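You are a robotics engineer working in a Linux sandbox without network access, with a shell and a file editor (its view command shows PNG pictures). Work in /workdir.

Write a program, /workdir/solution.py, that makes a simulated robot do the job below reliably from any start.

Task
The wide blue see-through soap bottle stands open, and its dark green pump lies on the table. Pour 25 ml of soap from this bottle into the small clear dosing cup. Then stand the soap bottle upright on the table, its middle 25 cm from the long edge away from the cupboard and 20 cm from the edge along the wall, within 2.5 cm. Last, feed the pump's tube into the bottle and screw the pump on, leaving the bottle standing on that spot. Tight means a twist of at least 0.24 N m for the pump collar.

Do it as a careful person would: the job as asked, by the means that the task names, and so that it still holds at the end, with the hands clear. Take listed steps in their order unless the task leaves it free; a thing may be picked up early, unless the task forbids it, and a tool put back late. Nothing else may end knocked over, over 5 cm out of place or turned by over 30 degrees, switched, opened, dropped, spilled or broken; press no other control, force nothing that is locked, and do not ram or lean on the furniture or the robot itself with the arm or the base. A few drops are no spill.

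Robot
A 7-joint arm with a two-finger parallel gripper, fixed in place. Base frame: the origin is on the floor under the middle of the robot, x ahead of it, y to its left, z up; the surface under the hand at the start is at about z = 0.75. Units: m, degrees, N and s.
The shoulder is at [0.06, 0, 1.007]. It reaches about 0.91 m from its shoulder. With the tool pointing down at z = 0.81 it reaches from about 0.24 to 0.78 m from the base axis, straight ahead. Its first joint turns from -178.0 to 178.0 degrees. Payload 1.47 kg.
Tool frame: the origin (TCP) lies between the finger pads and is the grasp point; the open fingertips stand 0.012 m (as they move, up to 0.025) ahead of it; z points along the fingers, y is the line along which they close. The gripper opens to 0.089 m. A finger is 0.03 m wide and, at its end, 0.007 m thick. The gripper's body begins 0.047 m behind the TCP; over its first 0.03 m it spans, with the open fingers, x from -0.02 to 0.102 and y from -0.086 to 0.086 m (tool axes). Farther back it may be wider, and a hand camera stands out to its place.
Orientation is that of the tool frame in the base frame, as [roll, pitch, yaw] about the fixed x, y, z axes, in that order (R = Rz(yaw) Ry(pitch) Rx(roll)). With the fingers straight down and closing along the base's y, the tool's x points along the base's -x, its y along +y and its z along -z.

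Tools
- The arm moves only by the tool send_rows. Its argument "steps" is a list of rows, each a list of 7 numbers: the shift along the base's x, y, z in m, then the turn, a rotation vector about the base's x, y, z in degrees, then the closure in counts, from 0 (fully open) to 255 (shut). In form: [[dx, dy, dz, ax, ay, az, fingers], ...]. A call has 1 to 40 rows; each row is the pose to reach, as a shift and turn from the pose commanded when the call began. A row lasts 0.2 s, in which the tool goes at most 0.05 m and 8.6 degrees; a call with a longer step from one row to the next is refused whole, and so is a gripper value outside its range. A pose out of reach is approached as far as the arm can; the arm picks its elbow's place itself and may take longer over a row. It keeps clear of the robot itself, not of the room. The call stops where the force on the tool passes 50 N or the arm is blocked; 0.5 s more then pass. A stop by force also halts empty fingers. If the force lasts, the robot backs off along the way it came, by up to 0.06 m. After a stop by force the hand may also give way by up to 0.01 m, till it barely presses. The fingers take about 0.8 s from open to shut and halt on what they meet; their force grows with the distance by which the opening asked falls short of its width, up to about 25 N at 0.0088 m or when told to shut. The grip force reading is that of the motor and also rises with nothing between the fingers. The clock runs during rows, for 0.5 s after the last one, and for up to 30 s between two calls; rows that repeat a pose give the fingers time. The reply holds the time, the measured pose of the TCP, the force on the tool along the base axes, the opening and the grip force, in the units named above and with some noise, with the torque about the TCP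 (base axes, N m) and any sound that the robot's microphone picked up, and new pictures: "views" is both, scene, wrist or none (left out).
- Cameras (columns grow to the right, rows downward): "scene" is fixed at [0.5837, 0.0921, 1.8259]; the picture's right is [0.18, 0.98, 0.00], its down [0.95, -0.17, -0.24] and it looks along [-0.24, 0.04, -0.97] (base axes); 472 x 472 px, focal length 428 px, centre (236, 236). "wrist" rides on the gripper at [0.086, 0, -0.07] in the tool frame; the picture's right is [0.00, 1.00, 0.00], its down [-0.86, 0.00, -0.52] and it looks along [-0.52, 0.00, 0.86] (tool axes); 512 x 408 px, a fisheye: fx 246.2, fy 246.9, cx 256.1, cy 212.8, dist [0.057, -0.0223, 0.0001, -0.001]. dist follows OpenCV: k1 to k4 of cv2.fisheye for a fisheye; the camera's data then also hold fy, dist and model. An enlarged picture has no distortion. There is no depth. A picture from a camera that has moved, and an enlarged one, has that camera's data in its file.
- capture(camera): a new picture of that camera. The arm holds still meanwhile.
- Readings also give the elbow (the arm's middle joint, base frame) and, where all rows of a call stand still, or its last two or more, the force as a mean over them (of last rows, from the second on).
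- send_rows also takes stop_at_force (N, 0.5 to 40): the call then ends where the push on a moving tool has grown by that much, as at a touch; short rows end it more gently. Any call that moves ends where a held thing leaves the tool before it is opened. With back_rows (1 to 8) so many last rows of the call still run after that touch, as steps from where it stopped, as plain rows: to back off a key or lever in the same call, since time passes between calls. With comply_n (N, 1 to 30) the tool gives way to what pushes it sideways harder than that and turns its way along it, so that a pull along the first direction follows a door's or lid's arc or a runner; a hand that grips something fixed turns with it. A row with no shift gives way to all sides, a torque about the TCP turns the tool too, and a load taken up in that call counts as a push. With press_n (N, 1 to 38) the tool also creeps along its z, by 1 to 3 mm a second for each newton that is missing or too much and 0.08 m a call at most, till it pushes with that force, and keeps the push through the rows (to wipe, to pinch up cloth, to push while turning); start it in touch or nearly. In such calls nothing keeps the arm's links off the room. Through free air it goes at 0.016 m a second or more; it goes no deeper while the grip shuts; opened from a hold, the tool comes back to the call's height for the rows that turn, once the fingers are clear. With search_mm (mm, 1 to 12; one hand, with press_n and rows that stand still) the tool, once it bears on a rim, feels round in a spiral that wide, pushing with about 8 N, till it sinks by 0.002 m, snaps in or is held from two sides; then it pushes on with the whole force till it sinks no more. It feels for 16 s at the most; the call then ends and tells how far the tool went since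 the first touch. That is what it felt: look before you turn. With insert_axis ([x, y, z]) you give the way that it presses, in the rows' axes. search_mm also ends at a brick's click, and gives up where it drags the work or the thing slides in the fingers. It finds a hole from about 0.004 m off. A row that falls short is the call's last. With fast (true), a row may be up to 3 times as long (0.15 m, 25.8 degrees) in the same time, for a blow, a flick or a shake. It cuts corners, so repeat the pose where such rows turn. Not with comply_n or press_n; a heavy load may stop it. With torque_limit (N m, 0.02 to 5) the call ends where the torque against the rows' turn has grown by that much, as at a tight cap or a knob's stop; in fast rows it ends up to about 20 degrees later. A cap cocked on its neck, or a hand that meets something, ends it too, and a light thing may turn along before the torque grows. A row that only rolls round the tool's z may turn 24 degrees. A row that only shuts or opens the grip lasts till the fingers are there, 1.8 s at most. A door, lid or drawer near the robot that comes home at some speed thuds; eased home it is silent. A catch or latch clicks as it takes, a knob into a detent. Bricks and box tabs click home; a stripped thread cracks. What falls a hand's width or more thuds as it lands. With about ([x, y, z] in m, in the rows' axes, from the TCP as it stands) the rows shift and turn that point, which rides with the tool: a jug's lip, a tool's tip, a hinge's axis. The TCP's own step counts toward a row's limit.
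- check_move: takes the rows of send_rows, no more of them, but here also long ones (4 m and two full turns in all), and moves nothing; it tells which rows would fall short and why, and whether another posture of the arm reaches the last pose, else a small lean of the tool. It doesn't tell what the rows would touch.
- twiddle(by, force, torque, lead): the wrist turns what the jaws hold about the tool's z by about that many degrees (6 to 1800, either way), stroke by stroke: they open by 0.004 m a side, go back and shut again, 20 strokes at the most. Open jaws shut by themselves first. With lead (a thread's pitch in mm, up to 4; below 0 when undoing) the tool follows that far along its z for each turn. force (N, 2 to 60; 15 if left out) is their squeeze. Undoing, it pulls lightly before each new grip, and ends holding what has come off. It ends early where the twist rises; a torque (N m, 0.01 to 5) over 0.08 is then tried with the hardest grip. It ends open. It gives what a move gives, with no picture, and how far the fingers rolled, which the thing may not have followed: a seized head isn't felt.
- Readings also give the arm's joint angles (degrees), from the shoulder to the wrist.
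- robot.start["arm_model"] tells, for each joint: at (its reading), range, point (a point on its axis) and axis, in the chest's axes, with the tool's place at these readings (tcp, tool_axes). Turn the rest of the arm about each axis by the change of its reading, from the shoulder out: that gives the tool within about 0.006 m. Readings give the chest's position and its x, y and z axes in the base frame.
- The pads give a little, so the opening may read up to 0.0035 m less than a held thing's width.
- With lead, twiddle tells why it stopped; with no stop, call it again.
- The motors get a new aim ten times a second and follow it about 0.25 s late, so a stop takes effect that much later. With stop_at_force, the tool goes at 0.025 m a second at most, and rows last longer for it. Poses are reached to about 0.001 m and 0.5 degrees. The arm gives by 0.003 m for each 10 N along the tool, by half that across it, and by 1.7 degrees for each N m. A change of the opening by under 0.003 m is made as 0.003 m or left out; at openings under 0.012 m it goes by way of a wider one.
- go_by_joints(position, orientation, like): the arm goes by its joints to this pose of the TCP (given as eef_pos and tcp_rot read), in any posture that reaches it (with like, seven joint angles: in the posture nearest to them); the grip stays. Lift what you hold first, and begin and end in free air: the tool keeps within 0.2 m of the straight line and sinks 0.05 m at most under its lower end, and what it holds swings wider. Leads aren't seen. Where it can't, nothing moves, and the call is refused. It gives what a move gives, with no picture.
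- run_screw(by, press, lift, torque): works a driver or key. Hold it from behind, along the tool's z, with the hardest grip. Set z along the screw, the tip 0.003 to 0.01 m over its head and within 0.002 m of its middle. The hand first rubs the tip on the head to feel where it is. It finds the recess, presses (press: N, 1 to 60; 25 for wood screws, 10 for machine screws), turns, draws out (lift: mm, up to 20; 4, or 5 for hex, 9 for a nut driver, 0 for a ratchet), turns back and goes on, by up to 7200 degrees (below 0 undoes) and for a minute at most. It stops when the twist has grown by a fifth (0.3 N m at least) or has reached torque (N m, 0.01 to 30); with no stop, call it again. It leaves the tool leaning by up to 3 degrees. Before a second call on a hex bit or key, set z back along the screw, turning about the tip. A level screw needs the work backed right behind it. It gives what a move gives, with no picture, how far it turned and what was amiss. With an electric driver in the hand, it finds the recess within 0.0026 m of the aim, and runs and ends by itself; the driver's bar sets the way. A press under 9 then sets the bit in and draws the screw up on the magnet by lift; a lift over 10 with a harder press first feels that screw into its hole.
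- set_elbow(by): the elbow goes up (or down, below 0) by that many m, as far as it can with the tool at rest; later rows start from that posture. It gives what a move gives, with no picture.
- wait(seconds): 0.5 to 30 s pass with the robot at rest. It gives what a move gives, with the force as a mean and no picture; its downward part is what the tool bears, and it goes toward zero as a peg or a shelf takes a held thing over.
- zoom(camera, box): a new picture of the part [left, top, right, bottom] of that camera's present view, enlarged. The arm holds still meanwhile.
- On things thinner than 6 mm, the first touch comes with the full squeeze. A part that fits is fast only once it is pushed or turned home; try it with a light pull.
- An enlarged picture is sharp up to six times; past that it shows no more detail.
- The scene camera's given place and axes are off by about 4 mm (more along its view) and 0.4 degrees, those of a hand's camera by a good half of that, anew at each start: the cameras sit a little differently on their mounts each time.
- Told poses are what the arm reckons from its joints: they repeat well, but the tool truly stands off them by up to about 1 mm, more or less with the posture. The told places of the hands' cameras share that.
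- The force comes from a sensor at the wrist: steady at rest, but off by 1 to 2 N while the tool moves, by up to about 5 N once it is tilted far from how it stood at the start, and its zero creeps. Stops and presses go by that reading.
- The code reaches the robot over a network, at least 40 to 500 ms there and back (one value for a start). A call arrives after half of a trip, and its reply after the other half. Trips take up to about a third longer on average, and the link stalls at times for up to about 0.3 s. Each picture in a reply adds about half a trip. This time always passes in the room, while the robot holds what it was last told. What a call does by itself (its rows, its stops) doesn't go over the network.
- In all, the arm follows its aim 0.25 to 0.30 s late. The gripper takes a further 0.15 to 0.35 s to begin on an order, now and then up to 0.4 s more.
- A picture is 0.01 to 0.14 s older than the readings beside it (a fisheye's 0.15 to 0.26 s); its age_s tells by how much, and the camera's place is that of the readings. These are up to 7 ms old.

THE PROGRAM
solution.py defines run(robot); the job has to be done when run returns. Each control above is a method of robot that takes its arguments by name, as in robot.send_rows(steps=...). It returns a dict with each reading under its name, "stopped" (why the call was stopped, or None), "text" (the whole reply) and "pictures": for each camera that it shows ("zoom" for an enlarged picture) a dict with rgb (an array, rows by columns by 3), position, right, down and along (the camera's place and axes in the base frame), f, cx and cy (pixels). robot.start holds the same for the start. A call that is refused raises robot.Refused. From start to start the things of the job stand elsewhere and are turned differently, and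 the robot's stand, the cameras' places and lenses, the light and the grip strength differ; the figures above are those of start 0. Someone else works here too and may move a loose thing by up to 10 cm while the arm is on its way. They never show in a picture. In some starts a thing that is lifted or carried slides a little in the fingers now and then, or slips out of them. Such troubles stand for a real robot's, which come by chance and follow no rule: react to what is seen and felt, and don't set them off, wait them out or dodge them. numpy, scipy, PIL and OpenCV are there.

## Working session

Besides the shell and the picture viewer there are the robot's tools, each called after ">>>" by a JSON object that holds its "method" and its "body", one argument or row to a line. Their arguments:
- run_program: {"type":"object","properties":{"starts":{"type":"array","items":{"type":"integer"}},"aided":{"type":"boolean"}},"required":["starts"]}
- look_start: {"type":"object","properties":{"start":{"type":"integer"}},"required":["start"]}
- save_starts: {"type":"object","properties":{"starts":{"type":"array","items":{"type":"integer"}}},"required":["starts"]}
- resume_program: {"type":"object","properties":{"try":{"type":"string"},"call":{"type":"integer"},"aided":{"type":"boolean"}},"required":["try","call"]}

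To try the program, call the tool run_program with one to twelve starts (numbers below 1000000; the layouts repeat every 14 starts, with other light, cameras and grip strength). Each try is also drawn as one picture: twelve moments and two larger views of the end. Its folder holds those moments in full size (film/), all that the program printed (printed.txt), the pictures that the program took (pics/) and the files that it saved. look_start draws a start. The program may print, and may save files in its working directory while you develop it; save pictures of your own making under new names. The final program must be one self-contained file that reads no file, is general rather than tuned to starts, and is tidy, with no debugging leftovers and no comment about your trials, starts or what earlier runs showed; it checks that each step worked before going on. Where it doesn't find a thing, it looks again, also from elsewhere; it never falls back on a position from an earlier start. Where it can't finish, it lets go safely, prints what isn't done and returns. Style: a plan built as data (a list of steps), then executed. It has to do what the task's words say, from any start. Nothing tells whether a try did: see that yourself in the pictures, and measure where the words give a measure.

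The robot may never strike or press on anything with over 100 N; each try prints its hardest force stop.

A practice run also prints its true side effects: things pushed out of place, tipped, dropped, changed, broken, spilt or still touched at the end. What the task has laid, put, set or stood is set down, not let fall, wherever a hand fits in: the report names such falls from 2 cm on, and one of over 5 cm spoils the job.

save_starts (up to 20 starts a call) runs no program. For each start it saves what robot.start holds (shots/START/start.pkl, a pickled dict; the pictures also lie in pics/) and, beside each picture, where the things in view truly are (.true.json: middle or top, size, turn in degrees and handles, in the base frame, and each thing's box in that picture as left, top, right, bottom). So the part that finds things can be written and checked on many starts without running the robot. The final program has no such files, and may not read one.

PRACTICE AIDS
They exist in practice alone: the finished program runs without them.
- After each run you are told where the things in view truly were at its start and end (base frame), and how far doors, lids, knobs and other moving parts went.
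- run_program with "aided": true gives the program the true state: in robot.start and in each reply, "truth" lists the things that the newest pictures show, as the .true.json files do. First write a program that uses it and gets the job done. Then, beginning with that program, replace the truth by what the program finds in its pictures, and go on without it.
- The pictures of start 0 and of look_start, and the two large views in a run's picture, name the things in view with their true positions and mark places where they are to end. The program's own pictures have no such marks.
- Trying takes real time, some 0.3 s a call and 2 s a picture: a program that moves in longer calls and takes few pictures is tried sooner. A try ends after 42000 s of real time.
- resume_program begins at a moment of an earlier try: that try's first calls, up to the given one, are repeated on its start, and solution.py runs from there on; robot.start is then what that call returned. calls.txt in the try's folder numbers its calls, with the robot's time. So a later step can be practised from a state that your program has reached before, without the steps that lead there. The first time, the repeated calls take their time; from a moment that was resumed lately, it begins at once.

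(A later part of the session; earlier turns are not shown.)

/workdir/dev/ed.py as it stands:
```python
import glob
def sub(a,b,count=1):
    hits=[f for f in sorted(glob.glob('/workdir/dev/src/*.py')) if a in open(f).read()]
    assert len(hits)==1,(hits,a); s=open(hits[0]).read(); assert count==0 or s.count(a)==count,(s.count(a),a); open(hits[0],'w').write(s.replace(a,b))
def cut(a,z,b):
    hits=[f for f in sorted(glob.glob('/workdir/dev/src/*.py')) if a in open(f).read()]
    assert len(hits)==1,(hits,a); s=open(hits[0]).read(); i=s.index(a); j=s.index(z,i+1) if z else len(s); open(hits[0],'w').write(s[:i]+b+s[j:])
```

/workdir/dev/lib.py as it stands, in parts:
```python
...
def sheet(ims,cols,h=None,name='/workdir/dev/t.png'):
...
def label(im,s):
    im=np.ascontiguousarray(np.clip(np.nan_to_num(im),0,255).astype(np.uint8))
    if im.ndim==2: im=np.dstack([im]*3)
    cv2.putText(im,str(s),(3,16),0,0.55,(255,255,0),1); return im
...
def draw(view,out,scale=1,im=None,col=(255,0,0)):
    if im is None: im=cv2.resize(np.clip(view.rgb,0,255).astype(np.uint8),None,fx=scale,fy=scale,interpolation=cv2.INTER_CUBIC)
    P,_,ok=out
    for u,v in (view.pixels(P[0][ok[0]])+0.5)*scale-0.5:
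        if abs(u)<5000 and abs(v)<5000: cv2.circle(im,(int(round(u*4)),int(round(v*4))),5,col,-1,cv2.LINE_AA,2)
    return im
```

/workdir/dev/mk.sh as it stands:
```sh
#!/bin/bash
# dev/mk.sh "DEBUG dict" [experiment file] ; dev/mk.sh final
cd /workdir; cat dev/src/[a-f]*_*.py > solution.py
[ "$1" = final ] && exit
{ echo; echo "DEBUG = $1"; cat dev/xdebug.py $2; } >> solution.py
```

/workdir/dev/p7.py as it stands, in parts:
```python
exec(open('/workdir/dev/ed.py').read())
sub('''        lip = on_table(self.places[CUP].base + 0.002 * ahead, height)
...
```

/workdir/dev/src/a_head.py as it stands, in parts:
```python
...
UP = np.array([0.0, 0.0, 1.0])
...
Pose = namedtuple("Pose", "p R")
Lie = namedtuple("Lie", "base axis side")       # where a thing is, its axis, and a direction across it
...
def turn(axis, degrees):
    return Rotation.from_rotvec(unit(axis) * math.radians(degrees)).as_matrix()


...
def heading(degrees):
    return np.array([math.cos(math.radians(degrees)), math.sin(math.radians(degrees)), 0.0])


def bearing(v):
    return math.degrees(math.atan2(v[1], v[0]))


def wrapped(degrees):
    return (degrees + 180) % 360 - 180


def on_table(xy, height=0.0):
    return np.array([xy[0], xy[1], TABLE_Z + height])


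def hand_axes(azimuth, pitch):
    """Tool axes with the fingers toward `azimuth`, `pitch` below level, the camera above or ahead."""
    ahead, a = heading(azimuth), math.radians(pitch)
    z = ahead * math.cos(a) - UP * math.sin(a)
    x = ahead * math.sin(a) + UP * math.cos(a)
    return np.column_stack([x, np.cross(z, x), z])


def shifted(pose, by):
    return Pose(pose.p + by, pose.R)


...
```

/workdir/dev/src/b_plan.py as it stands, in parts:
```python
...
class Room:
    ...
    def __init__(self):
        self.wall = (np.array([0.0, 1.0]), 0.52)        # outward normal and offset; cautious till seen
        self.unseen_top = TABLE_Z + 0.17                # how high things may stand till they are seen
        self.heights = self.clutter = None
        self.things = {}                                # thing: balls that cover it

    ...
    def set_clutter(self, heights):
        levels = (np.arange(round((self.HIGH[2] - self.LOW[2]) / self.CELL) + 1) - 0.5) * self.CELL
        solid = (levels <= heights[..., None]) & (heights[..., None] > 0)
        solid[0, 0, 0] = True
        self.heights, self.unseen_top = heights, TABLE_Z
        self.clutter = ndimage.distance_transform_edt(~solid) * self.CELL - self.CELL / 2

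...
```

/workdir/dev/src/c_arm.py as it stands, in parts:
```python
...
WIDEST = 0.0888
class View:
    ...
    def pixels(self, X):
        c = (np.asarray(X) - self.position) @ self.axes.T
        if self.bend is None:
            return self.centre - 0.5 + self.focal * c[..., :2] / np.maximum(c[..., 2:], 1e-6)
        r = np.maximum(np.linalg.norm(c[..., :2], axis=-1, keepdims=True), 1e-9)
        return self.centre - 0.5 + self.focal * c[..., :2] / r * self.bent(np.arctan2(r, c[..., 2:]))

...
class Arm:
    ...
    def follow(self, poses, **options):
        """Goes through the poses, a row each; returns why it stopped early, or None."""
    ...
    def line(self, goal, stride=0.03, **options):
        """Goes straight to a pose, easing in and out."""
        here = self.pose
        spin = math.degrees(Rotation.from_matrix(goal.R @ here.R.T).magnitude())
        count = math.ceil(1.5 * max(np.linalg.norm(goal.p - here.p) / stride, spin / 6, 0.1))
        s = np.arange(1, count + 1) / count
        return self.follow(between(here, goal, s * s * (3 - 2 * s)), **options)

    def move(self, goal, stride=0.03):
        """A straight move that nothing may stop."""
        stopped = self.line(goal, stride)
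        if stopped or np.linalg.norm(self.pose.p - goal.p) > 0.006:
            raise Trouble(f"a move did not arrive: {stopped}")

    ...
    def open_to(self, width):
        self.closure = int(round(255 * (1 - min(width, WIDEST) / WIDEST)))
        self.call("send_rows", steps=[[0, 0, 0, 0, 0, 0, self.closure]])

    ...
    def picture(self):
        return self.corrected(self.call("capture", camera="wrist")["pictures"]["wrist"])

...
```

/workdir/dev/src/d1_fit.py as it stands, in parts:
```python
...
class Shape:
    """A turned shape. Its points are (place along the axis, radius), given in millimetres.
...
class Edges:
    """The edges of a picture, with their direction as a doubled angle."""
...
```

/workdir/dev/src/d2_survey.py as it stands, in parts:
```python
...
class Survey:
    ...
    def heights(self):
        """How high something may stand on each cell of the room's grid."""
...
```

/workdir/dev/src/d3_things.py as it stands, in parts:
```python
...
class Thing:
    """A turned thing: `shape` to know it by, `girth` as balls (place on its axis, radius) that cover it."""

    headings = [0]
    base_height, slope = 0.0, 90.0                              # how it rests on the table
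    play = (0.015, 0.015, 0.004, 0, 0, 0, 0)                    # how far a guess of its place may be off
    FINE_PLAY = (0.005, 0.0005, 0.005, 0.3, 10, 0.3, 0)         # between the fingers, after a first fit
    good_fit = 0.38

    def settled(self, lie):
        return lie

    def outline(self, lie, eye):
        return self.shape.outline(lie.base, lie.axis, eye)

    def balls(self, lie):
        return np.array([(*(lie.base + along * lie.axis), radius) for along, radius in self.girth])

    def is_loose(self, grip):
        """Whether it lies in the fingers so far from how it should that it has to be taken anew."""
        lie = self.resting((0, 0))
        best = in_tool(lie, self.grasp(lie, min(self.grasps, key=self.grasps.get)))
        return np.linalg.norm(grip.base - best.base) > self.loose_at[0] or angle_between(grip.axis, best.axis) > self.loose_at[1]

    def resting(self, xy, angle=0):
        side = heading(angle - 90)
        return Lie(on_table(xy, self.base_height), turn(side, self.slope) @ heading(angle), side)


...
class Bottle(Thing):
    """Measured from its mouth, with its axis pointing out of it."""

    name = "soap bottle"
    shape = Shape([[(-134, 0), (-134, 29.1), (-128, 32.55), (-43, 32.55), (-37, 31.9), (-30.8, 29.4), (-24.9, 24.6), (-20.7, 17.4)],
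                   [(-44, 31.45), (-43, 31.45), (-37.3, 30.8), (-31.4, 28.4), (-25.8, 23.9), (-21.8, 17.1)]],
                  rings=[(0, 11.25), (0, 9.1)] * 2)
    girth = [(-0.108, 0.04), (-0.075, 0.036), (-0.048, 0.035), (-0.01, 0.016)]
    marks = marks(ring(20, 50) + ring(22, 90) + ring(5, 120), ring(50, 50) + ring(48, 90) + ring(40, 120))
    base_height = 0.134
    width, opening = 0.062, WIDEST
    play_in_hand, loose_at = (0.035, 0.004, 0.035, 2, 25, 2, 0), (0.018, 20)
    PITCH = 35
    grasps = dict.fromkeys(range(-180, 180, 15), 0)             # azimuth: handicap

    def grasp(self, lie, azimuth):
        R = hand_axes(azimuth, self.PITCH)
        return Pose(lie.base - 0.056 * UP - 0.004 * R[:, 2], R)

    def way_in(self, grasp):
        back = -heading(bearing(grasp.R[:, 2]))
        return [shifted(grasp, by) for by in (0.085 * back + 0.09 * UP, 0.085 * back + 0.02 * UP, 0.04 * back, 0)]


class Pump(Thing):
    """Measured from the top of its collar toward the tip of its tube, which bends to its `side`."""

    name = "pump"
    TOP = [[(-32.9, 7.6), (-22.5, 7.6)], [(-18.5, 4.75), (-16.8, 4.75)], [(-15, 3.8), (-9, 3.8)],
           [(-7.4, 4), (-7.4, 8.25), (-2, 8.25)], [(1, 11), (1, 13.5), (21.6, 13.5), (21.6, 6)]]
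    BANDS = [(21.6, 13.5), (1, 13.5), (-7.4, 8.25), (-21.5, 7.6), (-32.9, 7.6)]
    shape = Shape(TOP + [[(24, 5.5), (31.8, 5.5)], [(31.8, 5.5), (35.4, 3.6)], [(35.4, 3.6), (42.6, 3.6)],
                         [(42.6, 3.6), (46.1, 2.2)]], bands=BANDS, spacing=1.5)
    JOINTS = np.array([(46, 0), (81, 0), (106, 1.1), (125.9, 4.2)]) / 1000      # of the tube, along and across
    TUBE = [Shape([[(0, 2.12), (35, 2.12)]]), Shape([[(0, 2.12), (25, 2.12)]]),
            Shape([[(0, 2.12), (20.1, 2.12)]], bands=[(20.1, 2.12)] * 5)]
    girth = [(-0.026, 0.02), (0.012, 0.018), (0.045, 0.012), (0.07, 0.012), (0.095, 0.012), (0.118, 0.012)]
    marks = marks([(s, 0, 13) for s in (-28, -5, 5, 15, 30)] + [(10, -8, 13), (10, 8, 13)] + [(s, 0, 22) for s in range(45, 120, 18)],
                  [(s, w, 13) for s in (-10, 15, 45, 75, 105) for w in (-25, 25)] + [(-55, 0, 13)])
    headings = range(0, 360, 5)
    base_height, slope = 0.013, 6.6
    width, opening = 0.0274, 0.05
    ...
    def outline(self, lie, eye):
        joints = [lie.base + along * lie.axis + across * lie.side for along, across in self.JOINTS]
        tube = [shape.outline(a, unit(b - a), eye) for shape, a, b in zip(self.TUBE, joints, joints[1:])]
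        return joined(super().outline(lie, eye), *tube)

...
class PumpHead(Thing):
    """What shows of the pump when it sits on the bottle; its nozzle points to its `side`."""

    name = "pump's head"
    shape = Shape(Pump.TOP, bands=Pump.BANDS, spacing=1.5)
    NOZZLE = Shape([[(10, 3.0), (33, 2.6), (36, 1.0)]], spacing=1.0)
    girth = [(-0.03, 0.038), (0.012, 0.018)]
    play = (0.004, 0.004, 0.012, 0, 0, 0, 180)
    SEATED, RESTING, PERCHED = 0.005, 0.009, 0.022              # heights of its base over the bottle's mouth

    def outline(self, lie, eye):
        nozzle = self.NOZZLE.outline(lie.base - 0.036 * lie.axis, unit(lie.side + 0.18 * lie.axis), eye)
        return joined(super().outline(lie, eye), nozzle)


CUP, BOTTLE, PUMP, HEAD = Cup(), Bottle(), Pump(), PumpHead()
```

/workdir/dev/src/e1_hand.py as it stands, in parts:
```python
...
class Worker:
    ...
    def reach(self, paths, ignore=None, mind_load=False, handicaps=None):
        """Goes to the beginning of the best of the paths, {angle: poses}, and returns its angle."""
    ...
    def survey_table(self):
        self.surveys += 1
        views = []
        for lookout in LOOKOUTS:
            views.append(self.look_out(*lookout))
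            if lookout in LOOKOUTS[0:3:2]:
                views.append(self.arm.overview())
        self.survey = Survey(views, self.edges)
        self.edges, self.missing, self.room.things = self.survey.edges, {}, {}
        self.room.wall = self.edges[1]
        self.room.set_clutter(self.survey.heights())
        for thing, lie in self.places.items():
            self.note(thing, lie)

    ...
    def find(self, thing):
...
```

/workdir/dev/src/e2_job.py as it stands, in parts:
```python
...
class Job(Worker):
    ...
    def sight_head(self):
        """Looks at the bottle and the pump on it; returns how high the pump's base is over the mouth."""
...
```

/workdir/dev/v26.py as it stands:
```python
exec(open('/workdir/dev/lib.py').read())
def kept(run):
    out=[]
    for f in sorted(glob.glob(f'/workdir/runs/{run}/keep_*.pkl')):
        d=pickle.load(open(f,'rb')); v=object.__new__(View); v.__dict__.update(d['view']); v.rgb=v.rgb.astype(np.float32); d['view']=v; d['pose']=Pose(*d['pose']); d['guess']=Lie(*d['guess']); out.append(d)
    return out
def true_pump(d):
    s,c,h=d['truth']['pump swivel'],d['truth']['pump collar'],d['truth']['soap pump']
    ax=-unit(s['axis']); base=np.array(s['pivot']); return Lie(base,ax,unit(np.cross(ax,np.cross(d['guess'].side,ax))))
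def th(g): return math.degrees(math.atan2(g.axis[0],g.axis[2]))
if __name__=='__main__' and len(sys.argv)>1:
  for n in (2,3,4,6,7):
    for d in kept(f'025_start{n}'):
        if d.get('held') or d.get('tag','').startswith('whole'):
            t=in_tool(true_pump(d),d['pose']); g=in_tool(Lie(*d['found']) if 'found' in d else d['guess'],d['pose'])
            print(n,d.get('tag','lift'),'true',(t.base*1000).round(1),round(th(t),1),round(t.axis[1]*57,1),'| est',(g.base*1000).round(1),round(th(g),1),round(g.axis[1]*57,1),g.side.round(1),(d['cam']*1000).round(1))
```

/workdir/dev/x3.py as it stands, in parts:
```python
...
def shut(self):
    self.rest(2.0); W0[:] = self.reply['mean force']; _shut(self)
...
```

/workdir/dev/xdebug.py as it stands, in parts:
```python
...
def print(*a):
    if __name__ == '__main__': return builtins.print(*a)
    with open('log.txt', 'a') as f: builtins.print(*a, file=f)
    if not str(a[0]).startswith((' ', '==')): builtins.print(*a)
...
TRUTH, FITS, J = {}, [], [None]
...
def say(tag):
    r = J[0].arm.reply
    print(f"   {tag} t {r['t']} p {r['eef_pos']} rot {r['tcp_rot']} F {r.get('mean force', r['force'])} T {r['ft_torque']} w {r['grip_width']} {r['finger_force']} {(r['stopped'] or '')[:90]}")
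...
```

```bash
cd /workdir && grep -v saved runs/027_start2/log.txt | cut -c1-170 | head -24; cat > dev/v32.py <<'E'
exec(open('/workdir/dev/v26.py').read().split("if __name__")[0])
K=kept(sys.argv[1]); ims=[]
for i in map(int,sys.argv[2:]):
    d=K[i]; v=d['view']; v.rgb=255*(v.rgb/255)**0.7
    ims.append(label(draw(v,globals()[d['thing']].outline(Lie(*d['found']),v.position)),f"{i} {d['score']:.2f} t {d['t']}"))
sheet(ims,3,500)
E
python3 dev/v32.py 027_start2 0 1 2 3 4 5
```

```text
== screw the pump down t 167.2
      fit soap bottle s 0.36 moved [-0.7 -2.6 -3.5] err [ 1.1 -2.8 -3.2] 0.8s
screw the pump down: the soap bottle is not where it was
== find the soap bottle t 174.8
      fit soap bottle s 0.43 moved [ 2.1 -0.6 -2.1] err [-0.9 -1.6 -2.1] 0.8s
== screw the pump down t 181.4
      fit soap bottle s 0.36 moved [ 0.2 -1.4 -3.2] err [-0.7 -2.9 -5.3] 0.7s
screw the pump down: the soap bottle is not where it was
== find the soap bottle t 189.3
      fit soap bottle s 0.41 moved [ 3.3 -5.7 -0.3] err [ 0.3 -1.7 -0.3] 0.7s
== screw the pump down t 197.8
      fit soap bottle s 0.36 moved [-1.4  0.1 -4. ] err [-1.1 -1.6 -4.2] 0.7s
screw the pump down: the soap bottle is not where it was
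== find the soap bottle t 205.7
      fit soap bottle s 0.37 moved [-2.7 -6.9 -4. ] err [-0.7 -2.9 -4. ] 0.7s
      fit soap bottle s 0.22 moved [-7.6 -0.7 -4. ] err [149.4  28.3  -4. ] 0.7s
      fit soap bottle s 0.26 moved [-7.5  0.5  3.7] err [84.5 39.5  3.7] 0.6s
      fit soap bottle s 0.02 moved [9.9 9.7 0.8] err [-73.1  88.7   0.8] 0.7s
find the soap bottle: the soap bottle is nowhere to be seen
== look over the table t 225.5
== find the soap bottle t 262.2
      fit soap bottle s 0.41 moved [ 0.3 -0.4 -2.1] err [-2.7 -1.4 -2.1] 0.7s
== screw the pump down t 265.8
screw the pump down: the arm finds no free way there
```

View /workdir/dev/t.png

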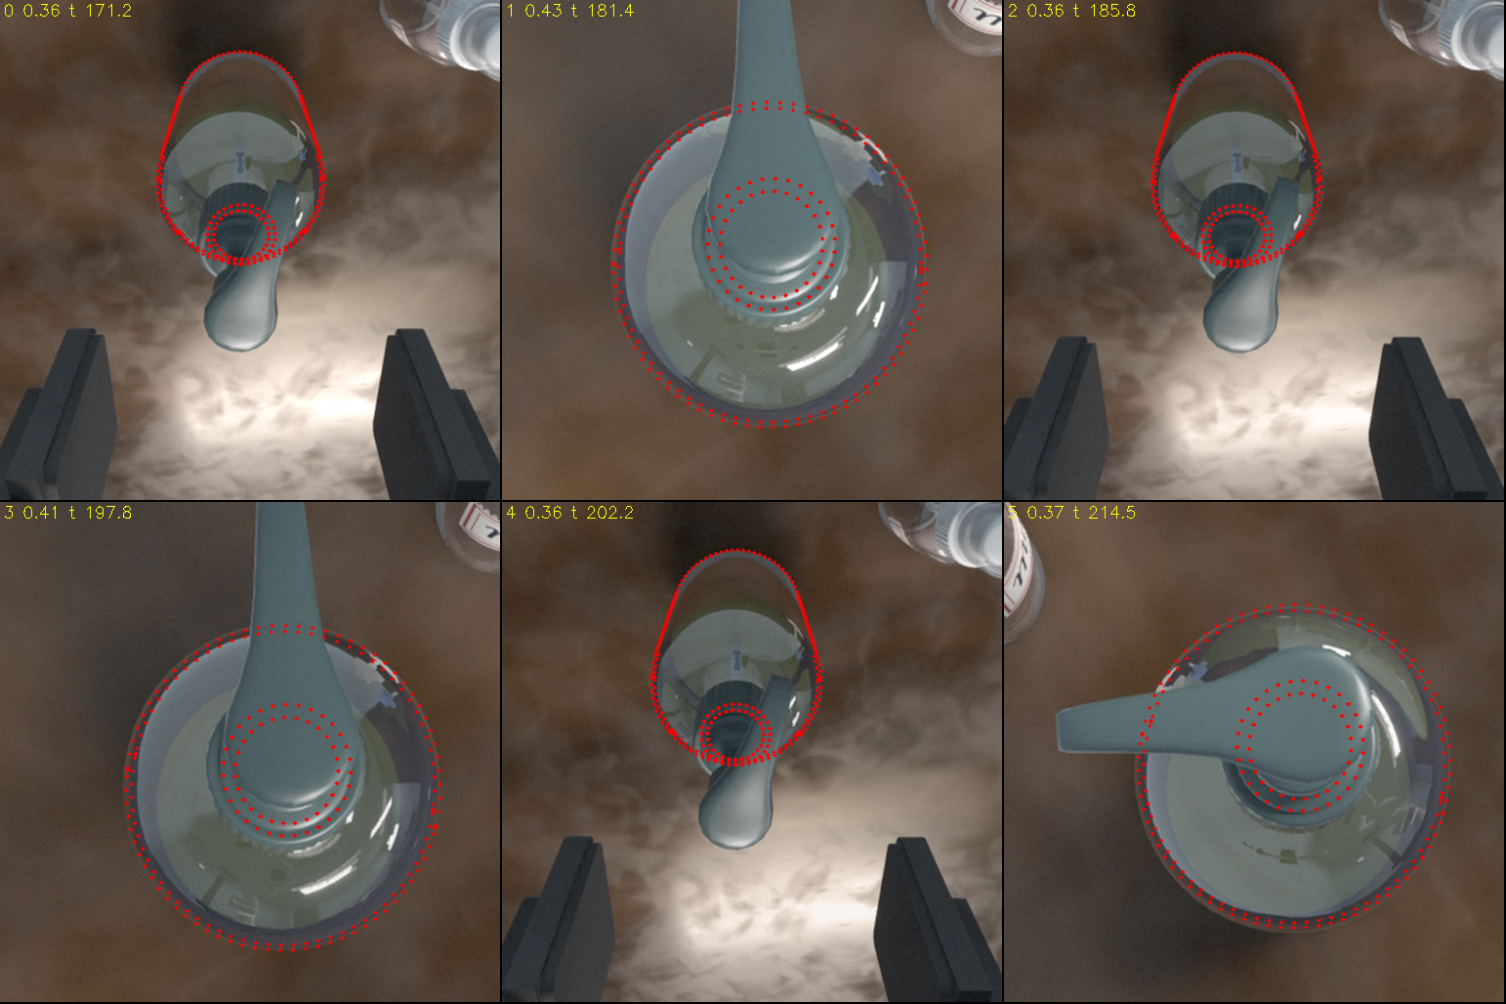

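```bash
cd /workdir && cat > dev/v33.py <<'E'
exec(open('/workdir/dev/v26.py').read().split("if __name__")[0])
HEAD.shape=Shape([[(-40,6),(-38.5,8.8),(-36,9.6),(-33.5,8.5)]]+Pump.TOP,bands=Pump.BANDS[:4],spacing=1.5)
HEAD.NOZZLE=Shape([[(10,7.2),(15,5.6)],[(15,5.6),(21,4.3)],[(21,4.3),(35,3.0)]],spacing=1.0)
K=kept('027_start2'); ims=[]
for i in (0,1,5):
    d=K[i]; v=d['view']; v.rgb=255*(v.rgb/255)**0.7
    t=Lie(np.array(d['truth']['pump swivel']['pivot'])-0.003*UP,-UP,heading(75))
    l,s=Edges(v).find(HEAD,t,HEAD.play); print(s,(l.base-t.base)*1000,bearing(l.side))
    im=draw(v,HEAD.outline(l,v.position),2); u,w=(v.pixels(l.base+0.02*UP)*2).astype(int); r=170 if i==0 else 480
    ims.append(cv2.resize(im[max(0,w-r):w+r,max(0,u-r):u+r],(520,520)))
sheet(ims,3)
E
python3 dev/v33.py
```

```text
0.43048099175405735 [ 0.8702 -1.9245  0.8147] 62.299932460659036
0.3889066801517412 [-0.3114  0.0721 -3.9746] 61.828978216885105
0.36410277893671866 [-0.7705 -2.12   -3.6834] 61.070360132297004
```

View /workdir/dev/t.png

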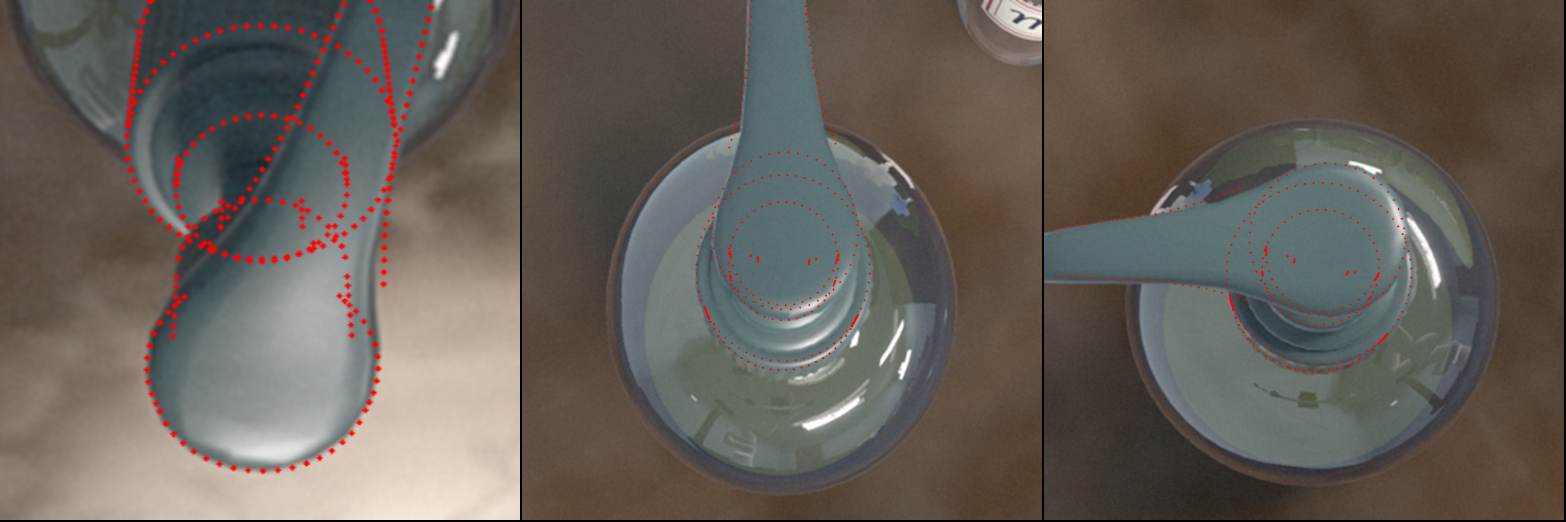

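```bash
cd /workdir && cat > dev/p8.py <<'E'
exec(open('/workdir/dev/ed.py').read())
cut('''    TOP = [[(-32.9''','''    JOINTS =''','''    STEM = [[(-32.9, 7.6), (-22.5, 7.6)], [(-18.5, 4.75), (-16.8, 4.75)], [(-15, 3.8), (-9, 3.8)]]
    shape = Shape(STEM + [[(-7.4, 4), (-7.4, 8.25), (-2, 8.25)], [(1, 11), (1, 13.5), (21.6, 13.5), (21.6, 6)],
                          [(24, 5.5), (31.8, 5.5)], [(31.8, 5.5), (35.4, 3.6)], [(35.4, 3.6), (42.6, 3.6)], [(42.6, 3.6), (46.1, 2.2)]],
                  bands=[(21.6, 13.5), (1, 13.5), (-7.4, 8.25), (-21.5, 7.6), (-32.9, 7.6)], spacing=1.5)
''')
cut('''    shape = Shape(Pump.TOP, bands''','''    def outline(self, lie, eye):
        nozzle''','''    shape = Shape([[(-40, 6), (-38.5, 8.7), (-36, 9.4), (-33.5, 8.4)], [(1, 13.5), (21.6, 13.5)]] + Pump.STEM,
                  bands=[(21.6, 13.5), (1, 13.5)], spacing=1.5)
    NOZZLE = Shape([[(10, 7.0), (15, 5.4)], [(15, 5.4), (21, 4.1)], [(21, 4.1), (35, 2.9)]], spacing=1.5)
    girth = [(-0.03, 0.038), (0.012, 0.018)]
    play, good_fit = (0.005, 0.005, 0.012, 0, 0, 0, 180), 0.3
    SEATED, RESTING, PERCHED = 0.003, 0.008, 0.021              # heights of its base over the bottle's mouth

''')
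sub('''    width, opening = 0.062, WIDEST
''','''    good_fit = 0.3
    width, opening = 0.062, WIDEST
''')
sub('''        self.room.set_clutter(self.survey.heights())''','''        self.room.set_clutter(np.minimum(self.survey.heights(), self.room.heights))''')
sub('''        self.heights = self.clutter = None
''','''        self.heights, self.clutter = np.inf, None
''')
E
python3 dev/p8.py; dev/mk.sh "dict(dry=1, resume='026_start2', save=['screw'], stop='tighten the collar', keep=['soap bottle', \"pump's head\"])"; python3 -c "import solution"
```

```text
(no output)
```

>>> {"method": "resume_program", "body": {
  "try": "026_start2",
  "call": 109,
  "aided": true
}}

```text
start 2: the program ran to its end; ended at 356 s after 108 calls; force stops 0; side effects: none; picture: runs/028_start2/film.png
truly, at the start (base frame, m): soap pump bottle middle [0.521, 0.189, 0.817], turned -136.0 degrees; dosing cup middle [0.529, 0.003, 0.774], turned 134.0 degrees; table top top [0.75, 0.025, 0.75], turned 0.0 degrees; jar lid middle [0.64, -0.15, 0.779], turned 0.0 degrees; travel jar middle [0.64, -0.15, 0.766], turned 0.0 degrees; soap pump middle [0.706, 0.201, 0.76], slid to -0.0 (shut 0.0, open 0.011); pump swivel middle [0.703, 0.222, 0.763], turned to -0.0 degrees (shut 0.0, open 360.0); pump collar middle [0.704, 0.289, 0.771], turned 0.0 degrees; bottle cap middle [0.65, -0.28, 0.831], turned -85.0 degrees
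truly, at the end (base frame, m): soap pump bottle middle [0.551, 0.462, 0.817], turned 119.0 degrees; dosing cup middle [0.529, 0.003, 0.774], turned 134.0 degrees; table top top [0.75, 0.025, 0.75], turned 0.0 degrees; soap pump middle [0.553, 0.459, 0.913], slid to -0.0 (shut 0.0, open 0.011); pump swivel middle [0.551, 0.462, 0.893], turned to -0.0 degrees (shut 0.0, open 360.0); pump collar middle [0.551, 0.462, 0.825], turned -56.0 degrees; white spray button middle [0.623, 0.496, 0.859], slid to -0.0 (shut 0.0, open 0.005); spray hood middle [0.623, 0.496, 0.856], turned -25.0 degrees; spray top middle [0.623, 0.496, 0.803], turned -25.0 degrees; blue spray button middle [0.685, 0.486, 0.874], slid to -0.0 (shut 0.0, open 0.005); spray top middle [0.685, 0.486, 0.811], turned 20.0 degrees; slim spray bottle middle [0.623, 0.496, 0.795], turned -25.0 degrees; tall spray bottle middle [0.685, 0.486, 0.803], turned 20.0 degrees
truly, parts that move: soap pump slides from 0 (shut) to 11 (open) mm: -0 at the start, -0 to -0 on the way, -0 at the end; pump swivel turns from 0 (shut) to 360 (open) degrees: -0 at the start, -0 to -0 on the way, -0 at the end; white spray button slides from 0 (shut) to 5 (open) mm: -0 at the start, -0 to -0 on the way, -0 at the end; blue spray button slides from 0 (shut) to 5 (open) mm: -0 at the start, -0 to -0 on the way, -0 at the end
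screw the pump down: the arm finds no free way there
screw the pump down: the arm finds no free way there
Not done: screw the pump down; tighten the collar; check the work and take the hand away
```

```bash
cd /workdir && cut -c1-210 runs/028_start2/log.txt | head -50
```

```text
== screw the pump down t 167.2
      fit soap bottle s 0.36 moved [-0.3 -3.6 -4. ] err [ 1.6 -3.7 -3.7] 0.8s
      fit pump's head s 0.53 moved [-0.6  1.1 -3.5] err [ 1.  -2.6 -5.2] side 61 ax [ 0.  0. -1.] 0.3s
   send_rows{'press_n': 18} t 182.6 p [0.535, 0.4545, 0.8914] rot [-180.0, -0.9, 61.5] F [-4.3, -1.06, 14.82] T [-0.2, 0.14, -0.01] w 0.0271 27.9 
   send_rows{'press_n': 18, 'torque_limit': 0.09} t 188.5 p [0.5378, 0.4556, 0.8901] rot [-179.9, 0.8, -118.7] F [0.3, 3.5, 17.5] T [-0.09, 0.12, -0.02] w 0.0271 27.6 
   send_rows{'press_n': 1} t 190.1 p [0.5346, 0.4516, 0.8897] rot [-179.8, -0.2, -118.7] F [0.64, 2.06, 6.12] T [-0.07, -0.03, -0.01] w 0.0271 27.5 
   saved 194.4
== screw the pump down t 194.4
      fit soap bottle s 0.46 moved [-0.4 -2.8 -0.6] err [-0.8 -2.5 -4.2] 0.7s
      fit pump's head s 0.64 moved [-0.   0.5 -4.7] err [-0.9 -2.  -5. ] side -118 ax [ 0.  0. -1.] 0.4s
   send_rows{'press_n': 18} t 211.3 p [0.5354, 0.4511, 0.8921] rot [179.8, -0.5, 61.7] F [-3.73, -2.35, 14.84] T [-0.25, 0.13, 0.0] w 0.0271 27.6 
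   send_rows{'press_n': 18, 'torque_limit': 0.09} t 217.5 p [0.5381, 0.4531, 0.8899] rot [-179.3, 0.9, -117.8] F [2.2, 2.7, 18.4] T [-0.2, -0.01, 0.01] w 0.0271 27.6 
   send_rows{'press_n': 1} t 219.1 p [0.5348, 0.45, 0.8893] rot [-179.9, 0.2, -118.3] F [1.03, 2.06, 5.84] T [-0.05, -0.08, 0.01] w 0.0271 28.0 
   saved 223.4
== screw the pump down t 223.4
      fit soap bottle s 0.38 moved [-0.5 -2.2  1.3] err [-0.3 -1.7 -2.9] 0.8s
      fit pump's head s 0.60 moved [ 0.1  0.8 -4.6] err [-0.2 -0.9 -2.5] side 62 ax [ 0.  0. -1.] 0.4s
   send_rows{'press_n': 18} t 240.8 p [0.5348, 0.4495, 0.8915] rot [180.0, -0.4, 61.8] F [-2.92, -2.47, 14.73] T [-0.27, 0.19, 0.01] w 0.0271 28.2 
   send_rows{'press_n': 18, 'torque_limit': 0.09} t 243.6 p [0.5371, 0.451, 0.89] rot [-179.0, -0.4, -30.4] F [-0.6, 0.4, 0.2] T [-0.05, 0.01, 0.0] w 0.0271 27.8 stopped in row 11: the torque grew by the amount
   send_rows{'press_n': 1} t 245.2 p [0.5373, 0.4511, 0.89] rot [-178.9, -0.4, -30.5] F [-0.5, 0.52, 1.25] T [-0.06, 0.0, -0.01] w 0.0271 27.8 
   saved 249.5
== screw the pump down t 249.5
      fit soap bottle s 0.48 moved [5.7 2.8 1.3] err [ 0.4 -0.9 -1.6] 0.7s
      fit pump's head s 0.68 moved [ 0.2  0.2 -6.9] err [ 0.6 -0.7 -2.5] side -31 ax [ 0.  0. -1.] 0.3s
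   send_rows{'press_n': 18} t 265.9 p [0.5401, 0.4514, 0.8916] rot [-180.0, 0.3, 149.1] F [-3.53, -1.99, 14.7] T [-0.4, 0.26, 0.01] w 0.0271 28.3 
   send_rows{'press_n': 18, 'torque_limit': 0.09} t 267.1 p [0.5419, 0.4524, 0.8914] rot [179.6, 0.2, 132.7] F [-0.7, 0.2, 0.1] T [-0.13, -0.06, 0.0] w 0.0271 27.7 stopped in row 3: the torque grew by the amoun
   send_rows{'press_n': 1} t 268.7 p [0.542, 0.4525, 0.8914] rot [179.6, 0.2, 132.7] F [-0.66, 0.27, 1.36] T [-0.12, -0.05, 0.0] w 0.0271 27.7 
   saved 273.0
== screw the pump down t 273.0
      fit soap bottle s 0.46 moved [ 3.   2.1 -0.9] err [ 0.4 -0.8 -2.5] 0.7s
      fit pump's head s 0.64 moved [ 0.3 -0.2 -7.5] err [ 0.7 -1.  -3.9] side -45 ax [ 0.  0. -1.] 0.3s
   send_rows{'press_n': 18} t 285.1 p [0.544, 0.4538, 0.8915] rot [179.7, 0.2, 134.6] F [-2.92, -1.97, 14.58] T [-0.29, 0.21, 0.0] w 0.0271 28.2 
   send_rows{'press_n': 18, 'torque_limit': 0.09} t 286.0 p [0.5446, 0.4536, 0.8913] rot [179.3, 0.2, 131.8] F [-0.7, 0.7, 0.1] T [-0.17, -0.01, 0.0] w 0.0271 27.9 stopped in row 2: the torque grew by the amoun
   send_rows{'press_n': 1} t 287.6 p [0.5444, 0.4535, 0.8913] rot [179.2, 0.2, 131.7] F [-0.97, 0.52, 1.16] T [-0.14, -0.03, 0.0] w 0.0271 27.5 
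   saved 291.9
== screw the pump down t 291.9
      fit soap bottle s 0.45 moved [ 2.1  1.3 -0.4] err [ 0.5 -1.5 -2.8] 0.7s
      fit pump's head s 0.64 moved [ 0.5 -0.2 -7.9] err [ 1.1 -1.6 -4.7] side -48 ax [ 0.  0. -1.] 0.3s
   send_rows{'press_n': 18} t 303.8 p [0.5461, 0.4544, 0.8923] rot [179.5, -0.1, 132.2] F [-3.21, -2.14, 14.74] T [-0.43, 0.34, 0.01] w 0.0271 27.6 
   send_rows{'press_n': 18, 'torque_limit': 0.09} t 304.7 p [0.5466, 0.4554, 0.8926] rot [179.3, -0.1, 130.2] F [0.0, 1.3, -0.3] T [-0.1, 0.05, 0.01] w 0.0271 27.8 stopped in row 2: the torque grew by the amoun
   send_rows{'press_n': 1} t 306.3 p [0.5466, 0.4554, 0.8926] rot [179.3, -0.1, 130.2] F [-0.12, 0.78, 1.39] T [-0.08, 0.09, 0.01] w 0.0271 28.0 
   saved 310.6
== screw the pump down t 310.6
      fit soap bottle s 0.45 moved [2.2 2.5 1.1] err [ 0.8 -1.  -1.7] 0.7s
      fit pump's head s 0.63 moved [ 0.3 -0.2 -7.8] err [ 1.1 -1.1 -3.5] side -50 ax [ 0.  0. -1.] 0.3s
   send_rows{'press_n': 18} t 322.9 p [0.5493, 0.4573, 0.8913] rot [179.4, -0.1, 130.2] F [-2.56, -2.25, 14.61] T [-0.3, 0.21, 0.02] w 0.0271 27.8 
   send_rows{'press_n': 18, 'torque_limit': 0.09} t 323.8 p [0.5497, 0.458, 0.8912] rot [179.4, -0.1, 127.3] F [0.3, 0.5, -0.1] T [-0.12, 0.03, 0.0] w 0.0271 28.0 stopped in row 2: the torque grew by the amount
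   send_rows{'press_n': 1} t 325.4 p [0.5498, 0.458, 0.8912] rot [179.4, -0.1, 127.3] F [0.04, 0.33, 1.39] T [-0.13, 0.04, 0.01] w 0.0271 28.0 
   saved 329.7
== screw the pump down t 329.7
```

```bash
cd /workdir && grep -n "249.5" runs/028_start2/calls.txt; grep -h "w 0.0" runs/02[0-8]_start*/log.txt | awk '{for(i=1;i<=NF;i++) if($i=="w") print FILENAME, $(i+2)}' | head -0; for d in runs/021_start* runs/025_start*; do echo -n "$d "; grep -h "w 0.06" $d/log.txt | awk '{for(i=1;i<=NF;i++) if($i=="w") printf "%s ", $(i+2)}'; echo; done
cat > dev/x5.py <<'E'
def rel(tag):
    J[0].arm.picture(); b, c, s = TRUTH['soap pump bottle'], TRUTH['pump collar'], TRUTH['pump swivel']
    print(f"   {tag}: bottle {b['centre']} yaw {b['yaw']} tilt {b['tilt']} collar {c['yaw']} rel {wrapped(c['yaw']-b['yaw'])} pivot {s['pivot']} swivel {s['now']} pump {TRUTH['soap pump']['now']}")
def over(job, sweep=60):
    arm = job.arm
    def path(lean):
        azimuth, at = bearing(job.places[HEAD].side) + lean, on_table(job.places[HEAD].base, 0.142)
        return [Pose(at + 0.08 * UP, hand_axes(azimuth, 90)), *(Pose(at, hand_axes(azimuth - a, 90)) for a in range(0, sweep + 1, 30))]
    arm.open_to(0.06)
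    lean = job.reach({lean: path(lean) for lean in (0, 180)}, ignore=HEAD)
    job.sight_head(); arm.move(path(lean)[0]); return path(lean)[1]
def spin(job, press, degs, pace, **k):
    arm = job.arm; p = arm.pose
    return arm.follow([Pose(p.p, turn(UP, -pace * i) @ p.R) for i in range(1, round(abs(degs / pace)) + 1)], press_n=press, **k)
def experiment(job):
    arm = job.arm
    at = over(job); rel('start')
    arm.move(shifted(at, 0.026 * UP)); arm.open_to(0.0235); say('narrow')
    arm.line(shifted(at, 0.008 * UP), 0.003, stop_at_force=4); say('down'); rel('down')
    arm.shut(); say('shut'); rel('shut')
    arm.follow([arm.pose] * 15, press_n=38); rel('pressed')
    for i in range(5): spin(job, 38, 2, 0.4); rel('spun')
    arm.follow([arm.pose] * 10, press_n=1)
    arm.open_to(0.06); arm.line(shifted(arm.pose, 0.08 * UP)); rel('end')
E
dev/mk.sh "dict(dry=1, resume='028_start2')" dev/x5.py; python3 -c "import solution"
```

```text
150:150 249.5 s wait
runs/021_start26 
runs/025_start2 27.0 
runs/025_start3 26.9 
runs/025_start4 24.2 
runs/025_start6 27.3 
runs/025_start7 26.9 
runs/025_start9 27.2 
```

>>> {"method": "resume_program", "body": {
  "try": "028_start2",
  "call": 150,
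  "aided": true
}}

```text
start 2: the program ran to its end; ended at 278 s after 27 calls; force stops 0; side effects: none; picture: runs/029_start2/film.png
truly, at the start (base frame, m): soap pump bottle middle [0.521, 0.189, 0.817], turned -136.0 degrees; dosing cup middle [0.529, 0.003, 0.774], turned 134.0 degrees; table top top [0.75, 0.025, 0.75], turned 0.0 degrees; jar lid middle [0.64, -0.15, 0.779], turned 0.0 degrees; travel jar middle [0.64, -0.15, 0.766], turned 0.0 degrees; soap pump middle [0.706, 0.201, 0.76], slid to -0.0 (shut 0.0, open 0.011); pump swivel middle [0.703, 0.222, 0.763], turned to -0.0 degrees (shut 0.0, open 360.0); pump collar middle [0.704, 0.289, 0.771], turned 0.0 degrees; bottle cap middle [0.65, -0.28, 0.831], turned -85.0 degrees
truly, at the end (base frame, m): soap pump bottle middle [0.537, 0.452, 0.817], turned 138.0 degrees; dosing cup middle [0.529, 0.003, 0.774], turned 134.0 degrees; table top top [0.75, 0.025, 0.75], turned 0.0 degrees; soap pump middle [0.54, 0.45, 0.913], slid to -0.0 (shut 0.0, open 0.011); pump swivel middle [0.537, 0.452, 0.893], turned to -7.2 degrees (shut 0.0, open 360.0); pump collar middle [0.537, 0.452, 0.825], turned -34.0 degrees; white spray button middle [0.623, 0.496, 0.859], slid to -0.0 (shut 0.0, open 0.005); spray hood middle [0.623, 0.496, 0.856], turned -25.0 degrees; spray top middle [0.623, 0.496, 0.803], turned -25.0 degrees; blue spray button middle [0.685, 0.486, 0.874], slid to -0.0 (shut 0.0, open 0.005); spray top middle [0.685, 0.486, 0.811], turned 20.0 degrees; slim spray bottle middle [0.623, 0.496, 0.795], turned -25.0 degrees; tall spray bottle middle [0.685, 0.486, 0.803], turned 20.0 degrees
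truly, parts that move: soap pump slides from 0 (shut) to 11 (open) mm: -0 at the start, -0 to 0.2 on the way, -0 at the end; pump swivel turns from 0 (shut) to 360 (open) degrees: -0 at the start, -7.2 to -0 on the way, -7.2 at the end; white spray button slides from 0 (shut) to 5 (open) mm: -0 at the start, -0 to -0 on the way, -0 at the end; blue spray button slides from 0 (shut) to 5 (open) mm: -0 at the start, -0 to -0 on the way, -0 at the end
```

```bash
cd /workdir && cut -c1-200 runs/029_start2/log.txt | head -50
```

```text
      fit soap bottle s 0.47 moved [ 2.6  2.8 -0.7] err [-2.7 -0.9 -3.6] 0.7s
      fit pump's head s 0.60 moved [ 2.1 -0.6 -4. ] err [-0.7 -1.5 -1.6] side -29 ax [ 0.  0. -1.] 0.3s
   start: bottle [0.539, 0.451, 0.817] yaw 142.0 tilt 0 collar -30.0 rel -172.0 pivot [0.539, 0.451, 0.89] swivel -0.0 pump -0.0
   narrow t 256.2 p [0.5383, 0.4496, 0.9182] rot [-179.9, -0.2, -29.2] F [-0.13, 0.56, -0.22] T [-0.08, -0.02, 0.0] w 0.0238 0.1 
   send_rows{'stop_at_force': 4} t 258.1 p [0.5388, 0.4498, 0.9124] rot [-179.9, -0.2, -29.2] F [-0.4, 0.4, 0.6] T [-0.08, -0.06, 0.01] w 0.0238 0.1 stopped in row 7: the force on the tool changed by 
   down t 258.1 p [0.5388, 0.4498, 0.9124] rot [-179.9, -0.2, -29.2] F [-0.4, 0.4, 0.6] T [-0.08, -0.06, 0.01] w 0.0238 0.1 stopped in row 7: the force on the tool changed by as much as was asked; the
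   down: bottle [0.539, 0.451, 0.817] yaw 142.0 tilt 0 collar -30.0 rel -172.0 pivot [0.539, 0.451, 0.89] swivel -0.0 pump -0.0
   shut t 259.7 p [0.5388, 0.4504, 0.9143] rot [-179.8, -0.3, -29.2] F [-0.05, 0.99, 1.69] T [-0.1, -0.04, 0.0] w 0.0188 28.0 
   shut: bottle [0.539, 0.451, 0.817] yaw 142.0 tilt 0 collar -30.0 rel -172.0 pivot [0.538, 0.451, 0.89] swivel -0.0 pump -0.0
   send_rows{'press_n': 38} t 263.4 p [0.5403, 0.4519, 0.9141] rot [-179.2, -0.4, -29.3] F [-6.57, -5.06, 31.81] T [-0.61, 0.51, -0.02] w 0.0188 27.8 
   pressed: bottle [0.54, 0.452, 0.817] yaw 142.0 tilt 0 collar -30.0 rel -172.0 pivot [0.54, 0.452, 0.89] swivel -0.2 pump 0.0002
   send_rows{'press_n': 38} t 265.1 p [0.5406, 0.4526, 0.9141] rot [-179.1, -0.6, -31.1] F [-8.1, -5.2, 38.2] T [-0.64, 0.29, 0.02] w 0.0188 27.5 
   spun: bottle [0.54, 0.453, 0.817] yaw 141.0 tilt 0 collar -31.0 rel -172.0 pivot [0.54, 0.453, 0.89] swivel -0.6 pump 0.0002
   send_rows{'press_n': 38} t 266.9 p [0.5409, 0.4529, 0.9142] rot [-179.1, -0.8, -33.0] F [-5.4, -4.2, 37.6] T [-0.76, 0.3, 0.14] w 0.0188 27.8 
   spun: bottle [0.54, 0.453, 0.817] yaw 140.0 tilt 0 collar -32.0 rel -172.0 pivot [0.54, 0.453, 0.89] swivel -1.7 pump 0.0001
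   send_rows{'press_n': 38} t 268.6 p [0.5414, 0.4533, 0.9141] rot [-178.8, -0.8, -35.1] F [-3.4, -1.2, 36.9] T [-0.98, 0.35, 0.16] w 0.0188 28.4 
   spun: bottle [0.541, 0.454, 0.817] yaw 139.0 tilt 0 collar -33.0 rel -172.0 pivot [0.541, 0.454, 0.89] swivel -2.9 pump 0.0001
   send_rows{'press_n': 38} t 270.4 p [0.5417, 0.4535, 0.9141] rot [-178.9, -0.9, -36.9] F [-1.2, 0.0, 36.4] T [-0.98, 0.38, 0.17] w 0.0188 27.2 
   spun: bottle [0.541, 0.454, 0.817] yaw 138.0 tilt 0 collar -34.0 rel -172.0 pivot [0.541, 0.454, 0.89] swivel -4.1 pump -0.0
   send_rows{'press_n': 38} t 272.1 p [0.5418, 0.4534, 0.914] rot [-179.0, -0.7, -38.8] F [-2.7, -0.7, 37.6] T [-0.95, 0.26, 0.17] w 0.0188 27.7 
   spun: bottle [0.541, 0.454, 0.817] yaw 138.0 tilt 0 collar -34.0 rel -172.0 pivot [0.541, 0.454, 0.89] swivel -6.6 pump 0.0
   send_rows{'press_n': 1} t 274.9 p [0.5383, 0.4499, 0.9145] rot [-179.5, -0.1, -39.3] F [0.77, 1.58, 8.43] T [-0.15, -0.19, 0.02] w 0.0188 27.9 
   end: bottle [0.537, 0.452, 0.817] yaw 138.0 tilt 0 collar -34.0 rel -172.0 pivot [0.537, 0.452, 0.89] swivel -7.2 pump -0.0
```

```bash
cd /workdir && python3 - <<'E'
s=open('dev/x5.py').read()
s=s[:s.index('def experiment')]+'''def experiment(job):
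    arm = job.arm
    at = over(job); rel('start')
    arm.open_to(0.0225); arm.line(shifted(at, 0.03 * UP), 0.01, stop_at_force=4); say('narrow')
    arm.line(shifted(at, 0.008 * UP), 0.003, stop_at_force=4); rel('down')
    arm.follow([arm.pose] * 15, press_n=38); rel('pressed')
    for i in range(4): spin(job, 38, 5, 1); rel('spun')
    arm.follow([arm.pose] * 10, press_n=1)
    arm.open_to(0.06); arm.line(shifted(arm.pose, 0.08 * UP)); rel('end')
    job.places[HEAD] = job.places[HEAD]._replace(side=heading(TRUTH['pump collar']['yaw']))
    at = over(job); arm.line(shifted(at, 0.007 * UP)); arm.shut(); say('A')
    arm.follow([arm.pose] * 15, press_n=30); rel('pressed')
    for press in (30, 30, 34, 34, 38, 38, 38): spin(job, press, 5, 1); rel('spun')
    arm.follow([arm.pose] * 10, press_n=1)
    arm.open_to(0.06); arm.line(shifted(arm.pose, 0.08 * UP)); rel('end')
'''
open('dev/x5.py','w').write(s)
E
dev/mk.sh "dict(dry=1, resume='028_start2')" dev/x5.py; python3 -c "import solution"
```

```text
(no output)
```

>>> {"method": "resume_program", "body": {
  "try": "028_start2",
  "call": 150,
  "aided": true
}}

```text
start 2: the program crashed; ended at 279 s after 26 calls; force stops 0; side effects: none; picture: runs/030_start2/film.png
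truly, at the start (base frame, m): soap pump bottle middle [0.521, 0.189, 0.817], turned -136.0 degrees; dosing cup middle [0.529, 0.003, 0.774], turned 134.0 degrees; table top top [0.75, 0.025, 0.75], turned 0.0 degrees; jar lid middle [0.64, -0.15, 0.779], turned 0.0 degrees; travel jar middle [0.64, -0.15, 0.766], turned 0.0 degrees; soap pump middle [0.706, 0.201, 0.76], slid to -0.0 (shut 0.0, open 0.011); pump swivel middle [0.703, 0.222, 0.763], turned to -0.0 degrees (shut 0.0, open 360.0); pump collar middle [0.704, 0.289, 0.771], turned 0.0 degrees; bottle cap middle [0.65, -0.28, 0.831], turned -85.0 degrees
truly, at the end (base frame, m): soap pump bottle middle [0.557, 0.475, 0.817], turned 132.0 degrees; dosing cup middle [0.529, 0.003, 0.774], turned 134.0 degrees; table top top [0.75, 0.025, 0.75], turned 0.0 degrees; soap pump middle [0.56, 0.472, 0.913], slid to -0.0 (shut 0.0, open 0.011); pump swivel middle [0.557, 0.475, 0.893], turned to -3.3 degrees (shut 0.0, open 360.0); pump collar middle [0.557, 0.475, 0.825], turned -40.0 degrees; white spray button middle [0.623, 0.496, 0.859], slid to -0.0 (shut 0.0, open 0.005); spray hood middle [0.623, 0.496, 0.856], turned -25.0 degrees; spray top middle [0.623, 0.496, 0.803], turned -25.0 degrees; blue spray button middle [0.685, 0.486, 0.874], slid to -0.0 (shut 0.0, open 0.005); spray top middle [0.685, 0.486, 0.811], turned 20.0 degrees; slim spray bottle middle [0.623, 0.496, 0.795], turned -25.0 degrees; tall spray bottle middle [0.685, 0.486, 0.803], turned 20.0 degrees
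truly, parts that move: soap pump slides from 0 (shut) to 11 (open) mm: -0 at the start, -0 to 1.9 on the way, -0 at the end; pump swivel turns from 0 (shut) to 360 (open) degrees: -0 at the start, -3.3 to -0 on the way, -3.3 at the end; white spray button slides from 0 (shut) to 5 (open) mm: -0 at the start, -0 to -0 on the way, -0 at the end; blue spray button slides from 0 (shut) to 5 (open) mm: -0 at the start, -0 to -0 on the way, -0 at the end
Traceback (most recent call last):
  File "solution.py", line 1360, in run
    if 'experiment' in globals() and not DEBUG.get('stop'): return experiment(job)
                                                                   ~~~~~~~~~~^^^^^
  File "solution.py", line 1427, in experiment
    at = over(job); arm.line(shifted(at, 0.007 * UP)); arm.shut(); say('A')
  File "solution.py", line 1413, in over
    job.sight_head(); arm.move(path(lean)[0]); return path(lean)[1]
    ~~~~~~~~~~~~~~^^
  File "solution.py", line 1154, in sight_head
    mouth = self.confirm(BOTTLE, edges).base
            ~~~~~~~~~~~~^^^^^^^^^^^^^^^
  File "solution.py", line 891, in confirm
    raise Trouble(f"the {thing.name} is not where it was")
<run_path>.Trouble: the soap bottle is not where it was
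```

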